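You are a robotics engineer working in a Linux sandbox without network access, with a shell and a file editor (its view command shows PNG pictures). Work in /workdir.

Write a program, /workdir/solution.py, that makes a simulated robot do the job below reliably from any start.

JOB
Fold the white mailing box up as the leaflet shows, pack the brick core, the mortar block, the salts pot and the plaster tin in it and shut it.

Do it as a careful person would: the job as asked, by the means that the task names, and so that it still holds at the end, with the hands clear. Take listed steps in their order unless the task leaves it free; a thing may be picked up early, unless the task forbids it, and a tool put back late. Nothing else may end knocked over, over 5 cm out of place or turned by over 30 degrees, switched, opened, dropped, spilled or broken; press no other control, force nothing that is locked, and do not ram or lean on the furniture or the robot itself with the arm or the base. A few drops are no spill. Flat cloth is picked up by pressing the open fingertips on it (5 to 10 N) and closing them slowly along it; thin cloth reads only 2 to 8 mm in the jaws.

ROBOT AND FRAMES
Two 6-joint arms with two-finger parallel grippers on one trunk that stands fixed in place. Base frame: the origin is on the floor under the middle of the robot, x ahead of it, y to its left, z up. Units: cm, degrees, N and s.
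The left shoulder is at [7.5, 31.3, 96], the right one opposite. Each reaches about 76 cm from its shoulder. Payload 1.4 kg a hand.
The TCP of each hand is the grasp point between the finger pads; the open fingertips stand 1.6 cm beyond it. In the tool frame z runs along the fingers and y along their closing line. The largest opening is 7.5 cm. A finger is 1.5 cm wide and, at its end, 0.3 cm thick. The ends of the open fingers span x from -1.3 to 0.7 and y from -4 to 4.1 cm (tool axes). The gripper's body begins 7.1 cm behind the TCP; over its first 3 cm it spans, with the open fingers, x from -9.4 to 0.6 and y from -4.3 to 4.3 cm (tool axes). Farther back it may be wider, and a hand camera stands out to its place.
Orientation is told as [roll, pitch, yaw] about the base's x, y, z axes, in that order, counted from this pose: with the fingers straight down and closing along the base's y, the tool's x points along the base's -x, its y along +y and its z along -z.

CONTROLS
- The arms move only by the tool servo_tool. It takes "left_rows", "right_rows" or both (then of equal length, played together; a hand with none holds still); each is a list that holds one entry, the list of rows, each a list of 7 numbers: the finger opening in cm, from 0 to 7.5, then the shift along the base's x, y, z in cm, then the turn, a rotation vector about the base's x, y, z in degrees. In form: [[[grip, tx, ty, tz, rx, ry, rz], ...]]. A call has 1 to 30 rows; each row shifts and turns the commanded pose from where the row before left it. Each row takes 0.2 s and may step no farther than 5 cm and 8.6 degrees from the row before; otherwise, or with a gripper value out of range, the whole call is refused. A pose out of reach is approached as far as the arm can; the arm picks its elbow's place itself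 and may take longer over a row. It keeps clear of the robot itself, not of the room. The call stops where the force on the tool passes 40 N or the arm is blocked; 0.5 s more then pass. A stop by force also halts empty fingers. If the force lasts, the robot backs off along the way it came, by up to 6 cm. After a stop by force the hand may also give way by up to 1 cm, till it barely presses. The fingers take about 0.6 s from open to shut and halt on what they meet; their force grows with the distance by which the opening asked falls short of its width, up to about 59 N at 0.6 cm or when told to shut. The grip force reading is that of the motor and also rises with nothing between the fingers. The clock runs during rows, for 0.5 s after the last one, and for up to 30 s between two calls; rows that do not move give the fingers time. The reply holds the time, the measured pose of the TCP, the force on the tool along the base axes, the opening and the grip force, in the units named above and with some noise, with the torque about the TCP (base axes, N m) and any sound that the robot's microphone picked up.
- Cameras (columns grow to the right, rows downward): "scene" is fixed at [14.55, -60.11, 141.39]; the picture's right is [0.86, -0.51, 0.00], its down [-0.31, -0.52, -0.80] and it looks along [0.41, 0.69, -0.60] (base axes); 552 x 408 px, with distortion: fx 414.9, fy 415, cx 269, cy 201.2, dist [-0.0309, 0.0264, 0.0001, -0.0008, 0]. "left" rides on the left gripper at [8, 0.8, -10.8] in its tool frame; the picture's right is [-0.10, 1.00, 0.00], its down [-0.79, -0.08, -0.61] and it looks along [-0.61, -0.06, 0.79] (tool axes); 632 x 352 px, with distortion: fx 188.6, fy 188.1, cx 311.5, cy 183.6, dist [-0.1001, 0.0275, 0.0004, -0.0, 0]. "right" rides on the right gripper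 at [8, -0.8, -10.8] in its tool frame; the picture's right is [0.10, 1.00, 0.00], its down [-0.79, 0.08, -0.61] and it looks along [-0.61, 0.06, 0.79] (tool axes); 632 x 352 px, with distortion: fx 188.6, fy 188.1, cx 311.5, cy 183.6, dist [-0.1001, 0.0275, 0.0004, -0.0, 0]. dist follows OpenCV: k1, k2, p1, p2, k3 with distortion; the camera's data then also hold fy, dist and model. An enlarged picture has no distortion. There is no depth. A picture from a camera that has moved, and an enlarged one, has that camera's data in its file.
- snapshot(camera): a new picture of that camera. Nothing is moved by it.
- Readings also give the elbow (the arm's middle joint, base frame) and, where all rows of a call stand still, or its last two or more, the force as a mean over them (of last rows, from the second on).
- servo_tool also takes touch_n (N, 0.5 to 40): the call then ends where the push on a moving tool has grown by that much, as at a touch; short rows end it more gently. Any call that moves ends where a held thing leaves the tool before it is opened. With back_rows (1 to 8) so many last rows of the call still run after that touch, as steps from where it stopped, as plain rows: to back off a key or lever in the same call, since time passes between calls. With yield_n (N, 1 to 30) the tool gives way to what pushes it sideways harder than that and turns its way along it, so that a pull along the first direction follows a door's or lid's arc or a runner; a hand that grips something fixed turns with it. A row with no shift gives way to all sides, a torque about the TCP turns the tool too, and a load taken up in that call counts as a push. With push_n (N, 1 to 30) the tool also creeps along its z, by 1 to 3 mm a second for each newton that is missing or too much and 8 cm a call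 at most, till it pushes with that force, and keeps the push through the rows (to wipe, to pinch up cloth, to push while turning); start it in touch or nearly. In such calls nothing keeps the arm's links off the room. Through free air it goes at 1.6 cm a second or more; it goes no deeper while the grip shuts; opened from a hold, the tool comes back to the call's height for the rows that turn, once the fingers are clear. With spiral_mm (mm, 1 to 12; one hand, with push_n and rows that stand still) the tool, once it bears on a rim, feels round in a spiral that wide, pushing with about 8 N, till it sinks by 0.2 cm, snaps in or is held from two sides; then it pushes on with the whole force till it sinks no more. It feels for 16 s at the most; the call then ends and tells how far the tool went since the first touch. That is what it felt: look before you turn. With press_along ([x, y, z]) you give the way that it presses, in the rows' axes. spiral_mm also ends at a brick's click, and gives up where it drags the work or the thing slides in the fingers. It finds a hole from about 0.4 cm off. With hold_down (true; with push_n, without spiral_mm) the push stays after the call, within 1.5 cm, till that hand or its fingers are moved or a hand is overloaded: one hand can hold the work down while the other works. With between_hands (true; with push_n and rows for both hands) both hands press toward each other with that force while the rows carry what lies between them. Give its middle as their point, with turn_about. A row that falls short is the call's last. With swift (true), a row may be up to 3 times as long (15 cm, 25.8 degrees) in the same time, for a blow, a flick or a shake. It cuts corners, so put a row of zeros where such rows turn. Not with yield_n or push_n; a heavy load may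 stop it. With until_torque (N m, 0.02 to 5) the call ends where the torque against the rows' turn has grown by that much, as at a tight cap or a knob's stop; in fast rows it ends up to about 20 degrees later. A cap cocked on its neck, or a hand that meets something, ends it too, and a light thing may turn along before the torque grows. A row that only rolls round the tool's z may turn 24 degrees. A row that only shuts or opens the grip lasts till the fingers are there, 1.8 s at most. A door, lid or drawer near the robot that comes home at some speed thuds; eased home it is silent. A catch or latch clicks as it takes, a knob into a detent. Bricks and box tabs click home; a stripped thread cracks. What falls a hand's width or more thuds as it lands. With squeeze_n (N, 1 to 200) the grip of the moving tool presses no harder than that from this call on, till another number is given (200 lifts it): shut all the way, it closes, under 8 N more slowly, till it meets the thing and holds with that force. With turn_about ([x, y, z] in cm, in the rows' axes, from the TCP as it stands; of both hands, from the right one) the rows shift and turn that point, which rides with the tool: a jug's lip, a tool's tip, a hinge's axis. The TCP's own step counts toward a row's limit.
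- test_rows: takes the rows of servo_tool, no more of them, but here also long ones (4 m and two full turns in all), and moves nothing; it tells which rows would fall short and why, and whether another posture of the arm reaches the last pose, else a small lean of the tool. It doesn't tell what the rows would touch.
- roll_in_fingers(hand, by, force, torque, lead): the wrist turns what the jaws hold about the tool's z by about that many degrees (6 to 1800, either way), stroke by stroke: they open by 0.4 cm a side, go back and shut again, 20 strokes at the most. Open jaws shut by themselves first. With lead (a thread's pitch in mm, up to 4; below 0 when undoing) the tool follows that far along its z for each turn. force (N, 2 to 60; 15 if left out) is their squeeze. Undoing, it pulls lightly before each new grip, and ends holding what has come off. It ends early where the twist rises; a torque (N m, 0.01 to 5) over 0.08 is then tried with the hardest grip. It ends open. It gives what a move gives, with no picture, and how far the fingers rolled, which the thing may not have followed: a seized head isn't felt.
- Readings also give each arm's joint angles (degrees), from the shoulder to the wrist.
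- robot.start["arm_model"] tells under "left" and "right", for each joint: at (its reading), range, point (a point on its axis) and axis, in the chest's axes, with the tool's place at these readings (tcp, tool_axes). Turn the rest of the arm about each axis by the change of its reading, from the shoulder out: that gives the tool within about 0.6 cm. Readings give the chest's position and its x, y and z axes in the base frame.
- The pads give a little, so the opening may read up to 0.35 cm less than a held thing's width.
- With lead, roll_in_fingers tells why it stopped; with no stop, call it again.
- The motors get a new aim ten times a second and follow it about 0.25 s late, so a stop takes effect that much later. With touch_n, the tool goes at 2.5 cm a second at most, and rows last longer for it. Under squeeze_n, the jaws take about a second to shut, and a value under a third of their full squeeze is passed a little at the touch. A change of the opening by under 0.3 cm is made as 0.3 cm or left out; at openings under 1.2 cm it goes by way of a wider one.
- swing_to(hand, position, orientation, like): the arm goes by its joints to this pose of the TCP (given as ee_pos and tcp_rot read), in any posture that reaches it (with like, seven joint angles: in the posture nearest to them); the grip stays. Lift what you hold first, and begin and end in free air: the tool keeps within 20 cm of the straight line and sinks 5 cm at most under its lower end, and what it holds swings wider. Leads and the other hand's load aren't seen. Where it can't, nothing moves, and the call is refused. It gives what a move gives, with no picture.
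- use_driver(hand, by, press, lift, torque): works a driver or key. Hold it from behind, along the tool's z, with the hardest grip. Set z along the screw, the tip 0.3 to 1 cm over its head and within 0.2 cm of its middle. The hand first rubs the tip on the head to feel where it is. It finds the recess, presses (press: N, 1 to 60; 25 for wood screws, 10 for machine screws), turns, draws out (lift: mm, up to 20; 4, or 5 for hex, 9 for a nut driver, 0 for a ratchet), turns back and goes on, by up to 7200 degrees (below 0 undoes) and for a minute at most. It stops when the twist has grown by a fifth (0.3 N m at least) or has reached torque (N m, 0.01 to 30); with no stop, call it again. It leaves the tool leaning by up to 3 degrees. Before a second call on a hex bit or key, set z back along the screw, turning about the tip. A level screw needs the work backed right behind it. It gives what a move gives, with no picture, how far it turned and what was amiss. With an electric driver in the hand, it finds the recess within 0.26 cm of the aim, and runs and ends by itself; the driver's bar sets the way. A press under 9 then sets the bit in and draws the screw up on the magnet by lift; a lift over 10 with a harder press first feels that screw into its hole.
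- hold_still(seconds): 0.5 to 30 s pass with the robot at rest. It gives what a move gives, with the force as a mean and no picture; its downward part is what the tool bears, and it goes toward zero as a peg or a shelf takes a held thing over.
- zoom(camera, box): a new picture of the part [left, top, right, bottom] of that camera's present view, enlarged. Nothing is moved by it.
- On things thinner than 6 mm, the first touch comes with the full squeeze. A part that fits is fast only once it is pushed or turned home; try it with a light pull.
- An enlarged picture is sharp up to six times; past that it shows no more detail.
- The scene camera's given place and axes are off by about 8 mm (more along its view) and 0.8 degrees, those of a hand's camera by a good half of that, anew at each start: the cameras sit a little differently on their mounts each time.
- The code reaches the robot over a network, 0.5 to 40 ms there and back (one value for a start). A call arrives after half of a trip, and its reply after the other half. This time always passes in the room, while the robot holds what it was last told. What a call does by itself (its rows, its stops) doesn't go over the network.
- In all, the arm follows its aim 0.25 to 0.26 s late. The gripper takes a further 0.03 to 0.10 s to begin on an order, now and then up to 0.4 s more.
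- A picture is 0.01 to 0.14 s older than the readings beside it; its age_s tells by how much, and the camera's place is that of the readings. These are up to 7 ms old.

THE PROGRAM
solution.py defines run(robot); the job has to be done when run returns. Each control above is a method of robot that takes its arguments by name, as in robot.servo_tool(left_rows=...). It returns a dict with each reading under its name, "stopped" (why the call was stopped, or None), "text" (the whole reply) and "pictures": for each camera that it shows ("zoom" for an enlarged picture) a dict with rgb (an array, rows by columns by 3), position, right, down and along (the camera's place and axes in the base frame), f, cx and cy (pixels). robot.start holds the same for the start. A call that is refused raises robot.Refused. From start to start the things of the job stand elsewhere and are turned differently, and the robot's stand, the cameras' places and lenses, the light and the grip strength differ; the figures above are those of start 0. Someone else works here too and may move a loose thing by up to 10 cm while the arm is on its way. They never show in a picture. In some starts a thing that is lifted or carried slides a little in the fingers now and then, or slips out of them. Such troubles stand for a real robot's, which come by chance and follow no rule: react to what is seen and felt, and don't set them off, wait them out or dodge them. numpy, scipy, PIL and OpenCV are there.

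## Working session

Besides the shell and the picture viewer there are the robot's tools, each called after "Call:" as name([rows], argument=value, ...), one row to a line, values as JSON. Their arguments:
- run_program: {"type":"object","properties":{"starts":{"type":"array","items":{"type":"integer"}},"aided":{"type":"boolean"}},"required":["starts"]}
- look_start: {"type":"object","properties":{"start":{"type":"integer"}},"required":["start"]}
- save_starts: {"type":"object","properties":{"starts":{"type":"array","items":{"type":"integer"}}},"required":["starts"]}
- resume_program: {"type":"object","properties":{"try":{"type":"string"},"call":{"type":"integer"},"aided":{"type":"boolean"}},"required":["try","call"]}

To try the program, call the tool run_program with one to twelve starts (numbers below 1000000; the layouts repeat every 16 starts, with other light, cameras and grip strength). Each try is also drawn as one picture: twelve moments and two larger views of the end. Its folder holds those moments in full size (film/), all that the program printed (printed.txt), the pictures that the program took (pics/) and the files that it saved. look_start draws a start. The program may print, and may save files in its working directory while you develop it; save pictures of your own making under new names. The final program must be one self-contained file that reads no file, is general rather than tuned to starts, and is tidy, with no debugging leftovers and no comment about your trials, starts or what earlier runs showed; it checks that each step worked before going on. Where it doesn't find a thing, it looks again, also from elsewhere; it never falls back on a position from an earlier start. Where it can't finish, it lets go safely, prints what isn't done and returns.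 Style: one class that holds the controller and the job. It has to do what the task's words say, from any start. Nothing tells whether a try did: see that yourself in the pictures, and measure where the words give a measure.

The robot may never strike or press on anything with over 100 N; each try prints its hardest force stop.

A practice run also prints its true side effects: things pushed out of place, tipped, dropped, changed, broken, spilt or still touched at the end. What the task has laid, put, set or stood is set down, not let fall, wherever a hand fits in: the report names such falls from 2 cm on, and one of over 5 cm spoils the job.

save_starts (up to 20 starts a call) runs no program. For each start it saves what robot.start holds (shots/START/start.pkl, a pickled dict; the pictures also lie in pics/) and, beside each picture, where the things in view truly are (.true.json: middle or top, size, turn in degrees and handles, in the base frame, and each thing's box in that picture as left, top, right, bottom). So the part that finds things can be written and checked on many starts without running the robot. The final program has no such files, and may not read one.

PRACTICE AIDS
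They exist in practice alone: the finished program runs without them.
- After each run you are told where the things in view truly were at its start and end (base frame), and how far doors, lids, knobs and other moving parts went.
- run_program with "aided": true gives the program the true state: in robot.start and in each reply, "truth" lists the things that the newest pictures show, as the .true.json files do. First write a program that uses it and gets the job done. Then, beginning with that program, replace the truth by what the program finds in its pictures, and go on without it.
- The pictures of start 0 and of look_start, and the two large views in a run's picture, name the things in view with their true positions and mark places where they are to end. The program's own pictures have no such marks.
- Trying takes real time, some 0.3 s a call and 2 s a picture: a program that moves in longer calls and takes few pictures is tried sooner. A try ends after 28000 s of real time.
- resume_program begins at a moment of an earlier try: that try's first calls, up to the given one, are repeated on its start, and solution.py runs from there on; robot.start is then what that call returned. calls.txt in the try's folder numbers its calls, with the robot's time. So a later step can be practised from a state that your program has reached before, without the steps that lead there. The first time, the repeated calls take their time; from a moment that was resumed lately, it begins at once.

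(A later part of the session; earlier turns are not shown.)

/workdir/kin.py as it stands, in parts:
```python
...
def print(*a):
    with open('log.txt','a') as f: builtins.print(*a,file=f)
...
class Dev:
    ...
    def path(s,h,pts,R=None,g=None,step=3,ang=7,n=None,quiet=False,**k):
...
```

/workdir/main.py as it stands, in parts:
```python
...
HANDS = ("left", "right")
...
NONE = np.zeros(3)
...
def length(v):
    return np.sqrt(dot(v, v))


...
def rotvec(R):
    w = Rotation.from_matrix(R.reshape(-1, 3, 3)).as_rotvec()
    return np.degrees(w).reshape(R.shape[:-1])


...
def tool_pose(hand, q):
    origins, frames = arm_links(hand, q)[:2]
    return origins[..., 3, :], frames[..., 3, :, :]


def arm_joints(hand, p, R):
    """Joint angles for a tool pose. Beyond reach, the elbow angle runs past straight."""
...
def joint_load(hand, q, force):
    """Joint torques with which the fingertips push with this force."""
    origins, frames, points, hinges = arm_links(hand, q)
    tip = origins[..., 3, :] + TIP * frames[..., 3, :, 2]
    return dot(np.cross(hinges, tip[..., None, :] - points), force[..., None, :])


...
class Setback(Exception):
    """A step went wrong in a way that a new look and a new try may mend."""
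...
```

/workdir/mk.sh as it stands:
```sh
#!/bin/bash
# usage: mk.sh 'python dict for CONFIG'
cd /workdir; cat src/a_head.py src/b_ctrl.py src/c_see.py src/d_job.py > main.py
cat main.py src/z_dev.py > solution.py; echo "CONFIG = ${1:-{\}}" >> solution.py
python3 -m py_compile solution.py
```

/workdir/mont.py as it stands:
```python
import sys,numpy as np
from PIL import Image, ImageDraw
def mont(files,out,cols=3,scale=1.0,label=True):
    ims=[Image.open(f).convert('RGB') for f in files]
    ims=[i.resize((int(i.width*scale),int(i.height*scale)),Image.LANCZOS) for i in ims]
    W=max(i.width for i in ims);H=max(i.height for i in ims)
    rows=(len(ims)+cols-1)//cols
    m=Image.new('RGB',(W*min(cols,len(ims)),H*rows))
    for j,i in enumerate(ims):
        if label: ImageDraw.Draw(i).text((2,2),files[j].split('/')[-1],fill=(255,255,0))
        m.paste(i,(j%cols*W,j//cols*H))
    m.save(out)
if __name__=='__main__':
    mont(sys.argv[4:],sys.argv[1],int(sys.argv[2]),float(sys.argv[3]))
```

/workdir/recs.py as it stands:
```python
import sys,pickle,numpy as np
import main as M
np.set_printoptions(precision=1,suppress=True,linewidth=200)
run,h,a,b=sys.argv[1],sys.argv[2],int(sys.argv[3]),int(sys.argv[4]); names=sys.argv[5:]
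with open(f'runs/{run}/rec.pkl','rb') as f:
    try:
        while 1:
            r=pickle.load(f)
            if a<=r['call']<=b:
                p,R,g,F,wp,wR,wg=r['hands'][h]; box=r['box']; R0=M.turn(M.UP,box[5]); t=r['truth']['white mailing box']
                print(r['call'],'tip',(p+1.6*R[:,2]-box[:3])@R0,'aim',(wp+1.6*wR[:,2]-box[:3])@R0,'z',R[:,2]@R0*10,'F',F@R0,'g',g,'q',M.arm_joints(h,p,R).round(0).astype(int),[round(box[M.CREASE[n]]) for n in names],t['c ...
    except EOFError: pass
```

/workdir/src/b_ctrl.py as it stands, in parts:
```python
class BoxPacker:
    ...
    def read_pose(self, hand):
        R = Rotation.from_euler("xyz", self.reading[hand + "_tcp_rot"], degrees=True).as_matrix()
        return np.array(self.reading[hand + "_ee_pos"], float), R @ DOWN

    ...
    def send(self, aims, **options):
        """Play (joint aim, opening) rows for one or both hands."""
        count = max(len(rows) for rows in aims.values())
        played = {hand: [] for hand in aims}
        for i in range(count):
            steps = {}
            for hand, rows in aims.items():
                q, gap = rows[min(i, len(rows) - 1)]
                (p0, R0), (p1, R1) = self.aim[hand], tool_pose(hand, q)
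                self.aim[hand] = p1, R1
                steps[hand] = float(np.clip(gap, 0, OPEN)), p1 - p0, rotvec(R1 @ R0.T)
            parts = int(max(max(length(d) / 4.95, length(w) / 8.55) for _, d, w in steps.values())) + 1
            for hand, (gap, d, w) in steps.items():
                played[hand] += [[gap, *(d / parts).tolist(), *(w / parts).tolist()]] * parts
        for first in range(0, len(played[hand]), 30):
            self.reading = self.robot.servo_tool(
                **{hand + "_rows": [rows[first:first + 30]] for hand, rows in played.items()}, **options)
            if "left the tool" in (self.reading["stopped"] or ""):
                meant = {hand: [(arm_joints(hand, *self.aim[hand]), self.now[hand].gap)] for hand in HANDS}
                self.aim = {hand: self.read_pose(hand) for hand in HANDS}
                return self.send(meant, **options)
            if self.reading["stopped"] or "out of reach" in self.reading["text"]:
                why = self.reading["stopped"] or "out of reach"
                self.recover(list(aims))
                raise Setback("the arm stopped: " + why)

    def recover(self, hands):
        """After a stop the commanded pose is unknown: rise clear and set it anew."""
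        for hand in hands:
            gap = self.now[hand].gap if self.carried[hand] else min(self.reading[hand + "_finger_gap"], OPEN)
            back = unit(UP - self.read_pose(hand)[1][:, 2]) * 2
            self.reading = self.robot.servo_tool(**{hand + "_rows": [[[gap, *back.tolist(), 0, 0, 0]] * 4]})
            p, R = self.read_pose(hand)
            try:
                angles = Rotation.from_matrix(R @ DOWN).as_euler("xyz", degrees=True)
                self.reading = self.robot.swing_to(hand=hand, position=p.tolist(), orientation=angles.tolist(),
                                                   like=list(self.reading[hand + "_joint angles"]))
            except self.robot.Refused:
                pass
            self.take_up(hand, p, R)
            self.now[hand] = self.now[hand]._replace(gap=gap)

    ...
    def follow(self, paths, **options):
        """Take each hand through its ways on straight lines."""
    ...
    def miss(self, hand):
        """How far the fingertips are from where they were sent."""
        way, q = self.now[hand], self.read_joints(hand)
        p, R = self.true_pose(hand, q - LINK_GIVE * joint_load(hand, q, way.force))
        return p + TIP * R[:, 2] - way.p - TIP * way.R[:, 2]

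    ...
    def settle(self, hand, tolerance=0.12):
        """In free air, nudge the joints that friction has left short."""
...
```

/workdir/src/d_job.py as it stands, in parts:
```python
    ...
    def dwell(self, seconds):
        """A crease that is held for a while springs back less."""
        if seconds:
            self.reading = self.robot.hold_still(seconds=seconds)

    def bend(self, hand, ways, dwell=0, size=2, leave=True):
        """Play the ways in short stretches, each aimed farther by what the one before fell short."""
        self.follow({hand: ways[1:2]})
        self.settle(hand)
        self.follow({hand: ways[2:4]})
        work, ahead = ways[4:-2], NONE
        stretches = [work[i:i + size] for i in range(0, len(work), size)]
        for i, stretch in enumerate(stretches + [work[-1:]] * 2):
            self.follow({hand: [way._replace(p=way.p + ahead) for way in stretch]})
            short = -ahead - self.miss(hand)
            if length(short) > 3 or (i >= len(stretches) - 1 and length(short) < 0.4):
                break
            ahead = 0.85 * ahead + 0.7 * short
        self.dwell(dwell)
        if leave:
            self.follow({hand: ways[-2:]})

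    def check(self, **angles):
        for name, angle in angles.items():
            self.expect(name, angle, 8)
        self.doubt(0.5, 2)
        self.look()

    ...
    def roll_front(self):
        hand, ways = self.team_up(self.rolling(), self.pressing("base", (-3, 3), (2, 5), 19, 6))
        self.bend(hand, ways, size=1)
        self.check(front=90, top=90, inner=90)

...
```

```bash
cd /workdir && python3 - <<'E'
s=open('/workdir/src/d_job.py').read()
a=s.index("    def bend("); b=s.index("    def check(")
s=s[:a]+'''    def bend(self, hand, ways, dwell=0):
        """Play the ways one by one, pushing harder where the fingertips fall behind."""
        self.follow({hand: ways[1:2]})
        self.settle(hand)
        self.follow({hand: ways[2:3]})
        extra = NONE
        for way in ways[3:-2]:
            for _ in range(3):
                self.follow({hand: [way._replace(force=way.force + extra)]})
                short = -self.miss(hand)
                extra = 0.85 * extra + np.clip(short, -1.5, 1.5) * (1.0, 1.0, 3.0)
                extra = extra * min(1, 1 / (length(extra / (5, 5, 14)) + 1e-9))
                if length(short * (1, 1, 1.5)) < (0.45 if way is ways[-3] else 0.8):
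                    break
            if length(short) > 2.5:
                break
        self.dwell(dwell)
        self.follow({hand: ways[-2:]})

'''+s[b:]
s=s.replace("self.bend(hand, ways, size=1)","self.bend(hand, ways)")
open('/workdir/src/d_job.py','w').write(s)
s=open('/workdir/src/b_ctrl.py').read()
a=s.index('''            if "left the tool" in'''); b=s.index("    def recover(")
s=s[:a]+'''            stopped = self.reading["stopped"]
            if stopped:
                meant = {hand: [(arm_joints(hand, *self.aim[hand]), self.now[hand].gap)] for hand in HANDS}
                self.aim = {hand: self.read_pose(hand) for hand in HANDS}
                if "left the tool" in stopped:
                    return self.send(meant, **options)
            if stopped or "out of reach" in self.reading["text"]:
                self.recover(list(aims))
                raise Setback("the arm stopped: " + (stopped or "out of reach"))

'''+s[b:]
open('/workdir/src/b_ctrl.py','w').write(s)
E
./mk.sh "{'resume':'038_start12/state2','until':12,'cheat':True,'verbose':0}"
```

```text
(no output)
```

Call:
resume_program(try="038_start12", call=72, aided=true)

```text
start 12: the program ran to its end; ended at 173 s after 44 calls; force stops 0; side effects: lab box is still touched; picture: runs/041_start12/film.png
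truly, at the start (base frame, cm): white mailing box middle [44.7, -0.7, 74.1], turned 23.0 degrees; brick core middle [41.2, 47.7, 75.4], turned -167.0 degrees; white mailing box inside top [44.7, -0.5, 74.3], turned 23.0 degrees; mortar block middle [61.8, 45.7, 75.4], turned 29.0 degrees; salts pot middle [58.8, -26.2, 75.5], turned 160.0 degrees; plaster tin middle [33.2, -27.1, 75.3], turned -158.0 degrees; white mailing box left side middle [32.8, -5.7, 74.1], turned to 0.0 degrees (shut 90.0, open 0.0); white mailing box left front ear middle [36.8, -15.1, 74.1], turned to -0.0 degrees (shut 90.0, open 0.0); white mailing box left back ear middle [28.9, 3.8, 74.1], turned to 0.0 degrees (shut 90.0, open 0.0); white mailing box front wall middle [48.8, -10.3, 74.1], turned to -0.0 degrees (shut 90.0, open 0.0); white mailing box wall top middle [50.0, -13.1, 74.1], turned to -0.0 degrees (shut 90.0, open 0.0); white mailing box left lid wing middle [25.9, 13.8, 74.1], turned to 0.0 degrees (shut 90.0, open 0.0); white mailing box lid middle [36.9, 18.1, 74.1], turned to 0.0 degrees (shut 90.0, open 0.0); white mailing box inner wall middle [51.1, -15.9, 74.1], turned to -0.0 degrees (shut 90.0, open 0.0); white mailing box lid flap middle [33.2, 26.8, 74.1], turned to 0.0 degrees (shut 90.0, open 0.0); white mailing box back wall middle [40.7, 9.0, 74.1], turned to -0.0 degrees (shut 90.0, open 0.0)
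truly, at the end (base frame, cm): white mailing box middle [43.5, -0.8, 74.2], turned 27.0 degrees; brick core middle [41.2, 47.7, 75.4], turned -167.0 degrees; white mailing box inside top [43.4, -0.7, 74.3], turned 27.0 degrees; mortar block middle [61.8, 45.7, 75.4], turned 29.0 degrees; salts pot middle [58.8, -26.2, 75.5], turned 160.0 degrees; plaster tin middle [33.2, -27.1, 75.3], turned -158.0 degrees; white mailing box front wall middle [48.3, -10.1, 74.2], turned to 0.0 degrees (shut 90.0, open 0.0); white mailing box left side middle [34.6, -5.4, 76.9], turned to 93.2 degrees (shut 90.0, open 0.0); white mailing box right back ear middle [48.3, 13.2, 76.8], turned to 0.5 degrees (shut 90.0, open 0.0); white mailing box right side middle [53.1, 4.1, 76.9], turned to 77.3 degrees (shut 90.0, open 0.0); white mailing box wall top middle [49.7, -12.9, 74.2], turned to 0.0 degrees (shut 90.0, open 0.0); white mailing box left front ear middle [37.6, -14.8, 77.0], turned to -33.5 degrees (shut 90.0, open 0.0); white mailing box inner wall middle [51.1, -15.6, 74.2], turned to 0.0 degrees (shut 90.0, open 0.0); white mailing box back wall middle [38.7, 8.4, 74.1], turned to -0.0 degrees (shut 90.0, open 0.0); white mailing box right front ear middle [57.7, -5.0, 76.8], turned to 0.5 degrees (shut 90.0, open 0.0); white mailing box left back ear middle [28.6, 2.4, 77.0], turned to -36.1 degrees (shut 90.0, open 0.0)
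truly, parts that move: white mailing box left side turns from 90 (shut) to 0 (open) degrees: 0 at the start, 0 to 93.4 on the way, 93.2 at the end; white mailing box left front ear turns from 90 (shut) to 0 (open) degrees: -0 at the start, -33.5 to -0 on the way, -33.5 at the end; white mailing box left back ear turns from 90 (shut) to 0 (open) degrees: 0 at the start, -36.2 to 0 on the way, -36.1 at the end; white mailing box front wall turns from 90 (shut) to 0 (open) degrees: -0 at the start, -0 to -0 on the way, 0 at the end; white mailing box wall top turns from 90 (shut) to 0 (open) degrees: -0 at the start, -0 to -0 on the way, 0 at the end; white mailing box left lid wing turns from 90 (shut) to 0 (open) degrees: 0 at the start, 0 to 0 on the way, 0 at the end; white mailing box lid turns from 90 (shut) to 0 (open) degrees: 0 at the start, 0 to 0 on the way, -0 at the end; white mailing box inner wall turns from 90 (shut) to 0 (open) degrees: -0 at the start, -0 to -0 on the way, 0 at the end
```

```bash
cd /workdir && grep -v "g 6\.\|g 5\.[89]" runs/041_start12/log.txt
```

```text
== 2 <lambda> call 72
 c73 l | be-=-36 fe-=-34 s-=93 at=44.9,-0.6,23/0
  plan left 1.2
 c83 l z0.3 -0.4 0.0 0.1 F -5.7 0.2 -4.4 g 4.02 | 
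 c84 l z0.5 0.0 -0.1 0.3 F -8.7 0.3 -3.3 g 4.05 | 
 c85 l z3.4 0.1 -0.1 0.3 F -7.0 -0.4 -3.7 g 4.05 | s+=49
 c86 held 0.1 0.0 0.3 
 c87 l | s+=25
 c90 look 390/420 45.2 -0.1 23.7  | OFF be-=-33(-36)
  plan left 0.8
   ## stopped stopped in row 1 (left hand): the arm was blocked (hand on something outside); the commanded pose is now the measured one
        ~~~~~~~~~~~~^^^^^^^^^^^
  File "solution.py", line 413, in send
    raise Setback("the arm stopped: " + (stopped or "out of reach"))
<run_path>.Setback: the arm stopped: stopped in row 1 (left hand): the arm was blocked (hand on something outside); the commanded pose is now the measured one

== end call 116 be-=-36 fe-=-34 s-=93 s+=77 at=43.5,-0.8,27/0
```

```bash
cd /workdir && python3 recs.py 041_start12 left 101 116 side+ 'back ear+' 'front ear+'; python3 sec.py 041_start12 z -12 24 -10 22 111 112;  cp /tmp/sec.png /tmp/a.png; python3 sec.py 041_start12 u -12 24 -1 16 111 112; python3 mont.py /tmp/b.png 1 0.8 /tmp/a.png /tmp/sec.png
```

```text
101 tip [13.5  3.2  2.8] aim [13.3  3.2  2.9] z [-0.7 -5.7 -8.2] F [-2.5  0.4  1.1] g 0.0 q [-17  57  67  34 -28  49] [59, 0, 0] [44.9, -0.6] 23.0 0
102 tip [12.7  3.2  3.3] aim [12.5  3.2  3.3] z [-0.7 -5.7 -8.2] F [-2.3 -0.2  0.6] g 0.0 q [-18  56  69  34 -28  48] [68, 0, 0] [44.9, -0.6] 23.0 0
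103 tip [11.7  3.2  3.6] aim [11.7  3.2  3.5] z [-0.8 -5.7 -8.2] F [-2.3 -0.4 -0. ] g 0.0 q [-19  54  71  33 -28  48] [78, 0, 0] [44.9, -0.6] 23.0 0
104 tip [10.9  3.2  3.8] aim [10.7  3.2  3.6] z [-0.9 -5.7 -8.2] F [-2.2 -0.8 -1.4] g 0.0 q [-19  53  74  32 -28  47] [87, 0, 0] [44.9, -0.6] 23.0 0
105 tip [10.   3.1  3.7] aim [10.1  3.2  3.6] z [-1.  -5.7 -8.2] F [-3.2 -0.8 -2.7] g 0.0 q [-20  52  75  32 -29  46] [97, 0, 0] [44.9, -0.6] 23.0 0
106 tip [9.9 3.1 3.6] aim [9.6 3.2 3.5] z [-1.  -5.7 -8.1] F [-3.5 -0.3 -3.1] g 0.0 q [-20  52  76  30 -29  46] [100, 0, 0] [44.9, -0.6] 23.0 0
107 tip [9.4 3.1 3.4] aim [9.1 3.2 3.3] z [-0.9 -5.7 -8.1] F [-3.7  0.5 -3. ] g 0.0 q [-20  51  78  29 -29  45] [109, 0, 0] [44.9, -0.6] 23.0 0
108 tip [8.9 3.1 3.1] aim [8.6 3.2 3.1] z [-0.9 -5.7 -8.2] F [-3.3  1.1 -3. ] g 0.0 q [-21  51  80  28 -28  45] [120, 0, 0] [44.9, -0.6] 23.0 0
109 tip [8.7 3.1 2.9] aim [8.1 3.2 2.9] z [-0.9 -5.7 -8.2] F [-2.8  0.9 -3.5] g 0.0 q [-21  50  81  27 -28  44] [126, 0, 0] [44.9, -0.6] 23.0 0
110 tip [8.3 3.1 2.6] aim [7.9 3.2 2.7] z [-0.9 -5.6 -8.2] F [-3.5  1.2 -5.3] g 0.0 q [-21  50  81  26 -28  44] [135, -1, -1] [44.9, -0.6] 23.0 0
111 tip [8.3 3.1 2.7] aim [7.7 3.2 2.6] z [-0.9 -5.7 -8.2] F [-4.1  1.  -8.2] g 0.0 q [-21  50  82  26 -28  44] [137, -4, -4] [44.9, -0.6] 23.0 0
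112 tip [8.3 2.9 2.6] aim [7.6 3.2 2.4] z [-0.9 -5.7 -8.1] F [ -4.6   1.1 -11.1] g 0.0 q [-21  50  82  25 -28  44] [139, -8, -8] [44.9, -0.6] 23.0 0
113 tip [8.3 2.9 2.6] aim [7.6 3.2 2.4] z [-0.9 -5.8 -8.1] F [ -5.1   1.7 -11.3] g 0.0 q [-21  50  82  25 -28  44] [140, -12, -12] [44.9, -0.6] 23.0 0
116 tip [7.5 6.1 8.4] aim [7.6 6.1 8.4] z [-1.1 -5.5 -8.3] F [0.1 0.1 0.2] g 0.0 q [-19  41  84  36 -28  46] [77, 0, 0] [43.5, -0.8] 27.0 0
```

View /tmp/b.png

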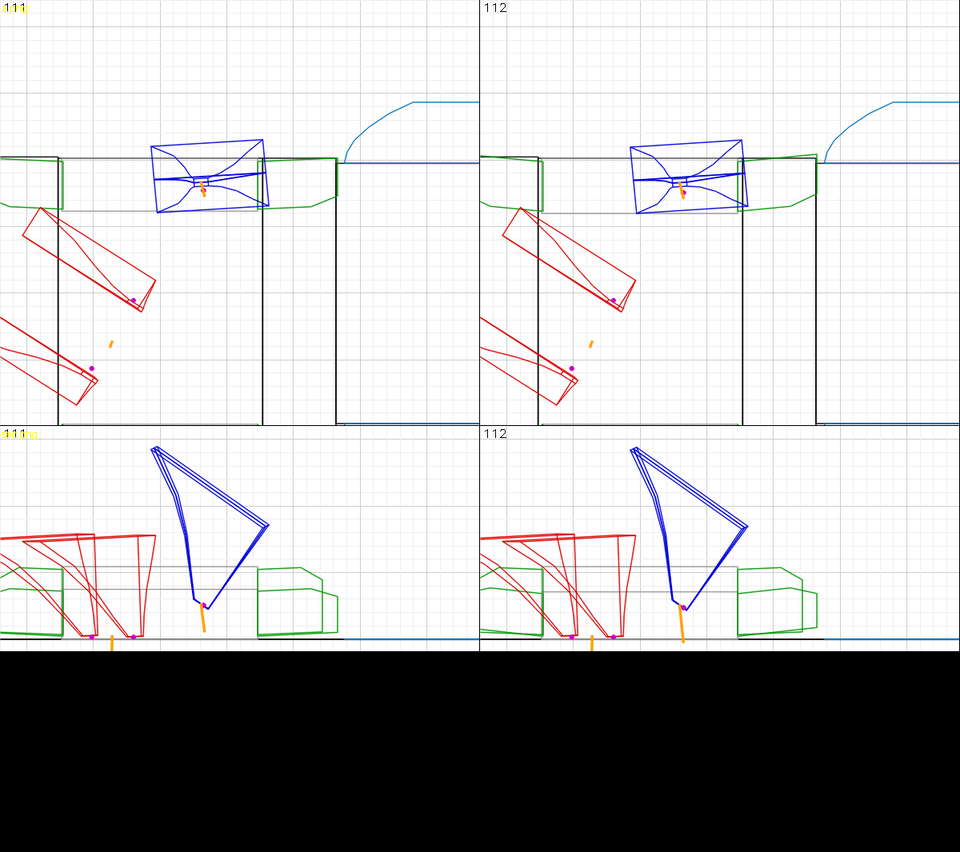

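```bash
cd /workdir && cat > /tmp/lag.py <<'E'
import sys,pickle,numpy as np
sys.path.insert(0,'/workdir')
import main as M
np.set_printoptions(precision=1,suppress=True,linewidth=200)
def recs(run):
    out={}
    with open(f'/workdir/runs/{run}_start12/rec.pkl','rb') as f:
        try:
            while 1: r=pickle.load(f); out[r['call']]=r
        except EOFError: return out
for run,h,cs in [('041','left',[84,85,111,112,113]),('041','right',[113]),('040','left',[104,105]),('039','left',[111,112]),('038','left',[109]),('038','right',[45,66,67]),('037','right',[93,97,98,125]),('035','right',[360,365]),('036','right',[373])]:
    R=recs(run)
    for c in cs:
        p,Rm,g,F,*_=R[c]['hands'][h]; q=M.arm_joints(h,p,Rm); dq=M.SERVO_GIVE*M.joint_load(h,q,F); p1,R1=M.tool_pose(h,q+dq)
        print(run,h,c,'F',F,'dq',dq,'dp',p1-p,round(M.length(p1-p),1),'rot',round(M.length(M.rotvec(R1@Rm.T)),1))
E
python3 /tmp/lag.py; grep -n -i "block" runs/02[89]_start12/log.txt runs/030_start12/log.txt -B3 | cut -c1-190 | head -50
```

```text
041 left 84 F [-8.1 -3.2 -3.3] dq [-2.4  2.3  2.4 10.6 -5.  -2.1] dp [-7.8 -1.3 -2.7] 8.3 rot 17.3
041 left 85 F [-6.3 -3.2 -3.7] dq [-2.1  1.9  2.1  8.5 -5.9 -2. ] dp [-6.4 -0.9 -4.4] 7.9 rot 14.7
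041 left 111 F [-4.2 -0.7 -8.2] dq [-0.9  3.4  2.6  8.1 -0.1 -1. ] dp [-6.2  1.6 -4.3] 7.7 rot 14.6
041 left 112 F [ -4.7  -0.8 -11.1] dq [-1.1  4.5  3.4  9.9  0.4 -1.1] dp [-7.8  2.2 -5.4] 9.7 rot 18.3
041 left 113 F [ -5.4  -0.5 -11.3] dq [-1.1  4.7  3.6 11.1  0.4 -1.2] dp [-8.4  2.5 -5.6] 10.4 rot 20.0
041 right 113 F [ -1.2  -1.2 -26.1] dq [-0.1  8.2  4.2 -1.9 -7.3 -0.3] dp [-3.7 -4.5 -7.6] 9.6 rot 12.8
040 left 104 F [-5.3 -1.  -8.7] dq [-1.2  3.7  3.1 10.4 -1.3 -1.4] dp [-7.8  1.7 -4.9] 9.3 rot 17.8
040 left 105 F [ -5.6  -1.4 -10. ] dq [-1.4  4.2  3.4 11.4 -1.7 -1.6] dp [-8.7  1.9 -5.4] 10.4 rot 19.8
039 left 111 F [-5.6 -0.9 -7.9] dq [-1.2  3.5  3.  10.3 -1.9 -1.5] dp [-7.7  1.6 -4.6] 9.1 rot 17.5
039 left 112 F [-6.4 -0.9 -8.5] dq [-1.4  3.8  3.3 11.9 -2.5 -1.8] dp [-8.7  1.8 -5.1] 10.3 rot 19.8
038 left 109 F [-3.3 -1.6 -3. ] dq [-1.1  1.4  1.3  4.7 -2.4 -0.9] dp [-3.7 -0.2 -2.1] 4.3 rot 8.2
038 right 45 F [ 7.6  4.7 -3.1] dq [ -0.2  -0.7  -2.4 -11.3  -0.6   2.2] dp [6.1 1.9 2. ] 6.7 rot 13.9
038 right 66 F [  6.1   3.4 -14.5] dq [-0.3  3.1  0.5 -3.  -6.2  0.5] dp [ 0.9 -1.8 -2.5] 3.2 rot 6.4
038 right 67 F [  6.2   3.5 -14.6] dq [-0.3  3.2  0.5 -3.  -6.2  0.5] dp [ 0.9 -1.8 -2.6] 3.3 rot 6.4
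037 right 93 F [-2.4 -1.1 -4.7] dq [ 0.2  1.7  1.7  6.6 -0.9 -1.2] dp [-3.6 -2.1 -3.2] 5.3 rot 10.0
037 right 97 F [  3.1   1.1 -11. ] dq [-0.3  2.8  1.2  1.7 -5.5 -0.4] dp [-1.1 -2.6 -3.3] 4.4 rot 8.0
037 right 98 F [  3.1   0.6 -12.9] dq [-0.5  3.5  1.7  3.2 -6.7 -0.7] dp [-1.9 -3.5 -4.3] 5.8 rot 10.7
037 right 125 F [ -0.9  -2.1 -10.6] dq [-0.4  3.4  2.7  9.4 -0.9  1.6] dp [-5.6 -4.7 -4.5] 8.6 rot 15.9
035 right 360 F [  0.7  -2.5 -15.8] dq [-0.9  5.3  2.9  0.6 -5.9 -1.4] dp [-2.1 -3.8 -5.4] 6.9 rot 10.5
035 right 365 F [  2.3   0.1 -13.1] dq [-0.4  4.   1.7 -3.5 -1.3 -0.3] dp [-0.4 -1.  -4. ] 4.1 rot 2.7
036 right 373 F [ -0.9  -0.8 -16. ] dq [-0.1  5.4  2.9  0.5 -0.4 -0.1] dp [-3.4 -2.1 -5. ] 6.4 rot 8.7
runs/028_start12/log.txt-3-  plan left 1.5
runs/028_start12/log.txt-4- c74 look 142/147 45.3 -0.2 24.0  | OFF s-=84(80)
runs/028_start12/log.txt-5- c75 r -0.2 -0.0 0.4 F -1.9 -0.5 -27.7 g 6.05 | 
runs/028_start12/log.txt:6:   ## stopped stopped in row 9 (left hand): the arm was blocked (hand on something outside); the commanded pose is now the measured one
--
runs/028_start12/log.txt-8-    ~~~~~~~~~^^^^^^^^^^^^^^^^^
runs/028_start12/log.txt-9-  File "solution.py", line 408, in send
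runs/028_start12/log.txt-10-    raise Setback("the arm stopped: " + why)
runs/028_start12/log.txt:11:<run_path>.Setback: the arm stopped: stopped in row 9 (left hand): the arm was blocked (hand on something outside); the commanded pose is now the measured one
--
runs/030_start12/log.txt-10-17.0 lag 10.2 rot 21.0 q [ -4.3   6.1   2.9  -0.8 -19.4  -4. ] felt [ -0.2 -17.9 -17.3] miss 0.3 [0.2, -1.1, -1.7]
runs/030_start12/log.txt-11-6.0 lag 6.1 rot 11.5 q [ -0.    4.2  -0.6 -15.   -1.3  -0.1] felt [  7.1  -0.  -17.6] miss 0.7
runs/030_start12/log.txt-12-9.0 lag 8.4 rot 18.4 q [ -0.1   3.   -0.8 -20.5  -1.7  -0.1] felt [ 10.5   0.  -18.6] miss 0.9
runs/030_start12/log.txt:13:   ## stopped stopped in row 1 (left hand): the arm was blocked (hand on something outside); the commanded pose is now the measured one
runs/030_start12/log.txt:14:stop at 15.0 the arm stopped: stopped in row 1 (left hand): the arm was blocked (hand on something outs
runs/030_start12/log.txt-15-14.0 lag 12.9 rot 29.0 q [ -0.3   1.9  -2.6 -28.1  -2.5   0. ] felt [ 16.    0.1 -17.9] miss 1.3 [-2.0, 0.5, 0.4]
runs/030_start12/log.txt-16-6.0 lag 8.9 rot 17.1 q [0.6 5.8 5.1 5.7 3.5 1.4] felt [ -7.2  -0.5 -17.9] miss 0.1
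runs/030_start12/log.txt-17-9.0 lag 11.3 rot 23.5 q [ 0.6  6.3  6.  10.7  3.8  2. ] felt [-10.6  -0.4 -17.7] miss 0.2
runs/030_start12/log.txt:18:   ## stopped stopped in row 1 (right hand): the arm was blocked (hand on something outside); the commanded pose is now the measured one
runs/030_start12/log.txt:19:stop at 14.0 the arm stopped: stopped in row 1 (right hand): the arm was blocked (hand on something out
```

```bash
cd /workdir; ls; wc -l src/*.py; cat mk.sh
```

```text
__pycache__
exp.py
fake.py
fc2.py
fc3.py
fitcam.py
fitcol.py
fitkin.py
fo.py
fr.py
kin.py
lay.py
main.py
mk.sh
mont.py
ov.py
pics
recs.py
runs
sec.py
shots
solution.py
src
start0
t1.py
t_fit.py
vis.py
wr.py
  314 src/a_head.py
  312 src/b_ctrl.py
  134 src/c_see.py
  367 src/d_job.py
  152 src/z_dev.py
 1279 total
#!/bin/bash
# usage: mk.sh 'python dict for CONFIG'
cd /workdir; cat src/a_head.py src/b_ctrl.py src/c_see.py src/d_job.py > main.py
cat main.py src/z_dev.py > solution.py; echo "CONFIG = ${1:-{\}}" >> solution.py
python3 -m py_compile solution.py
```

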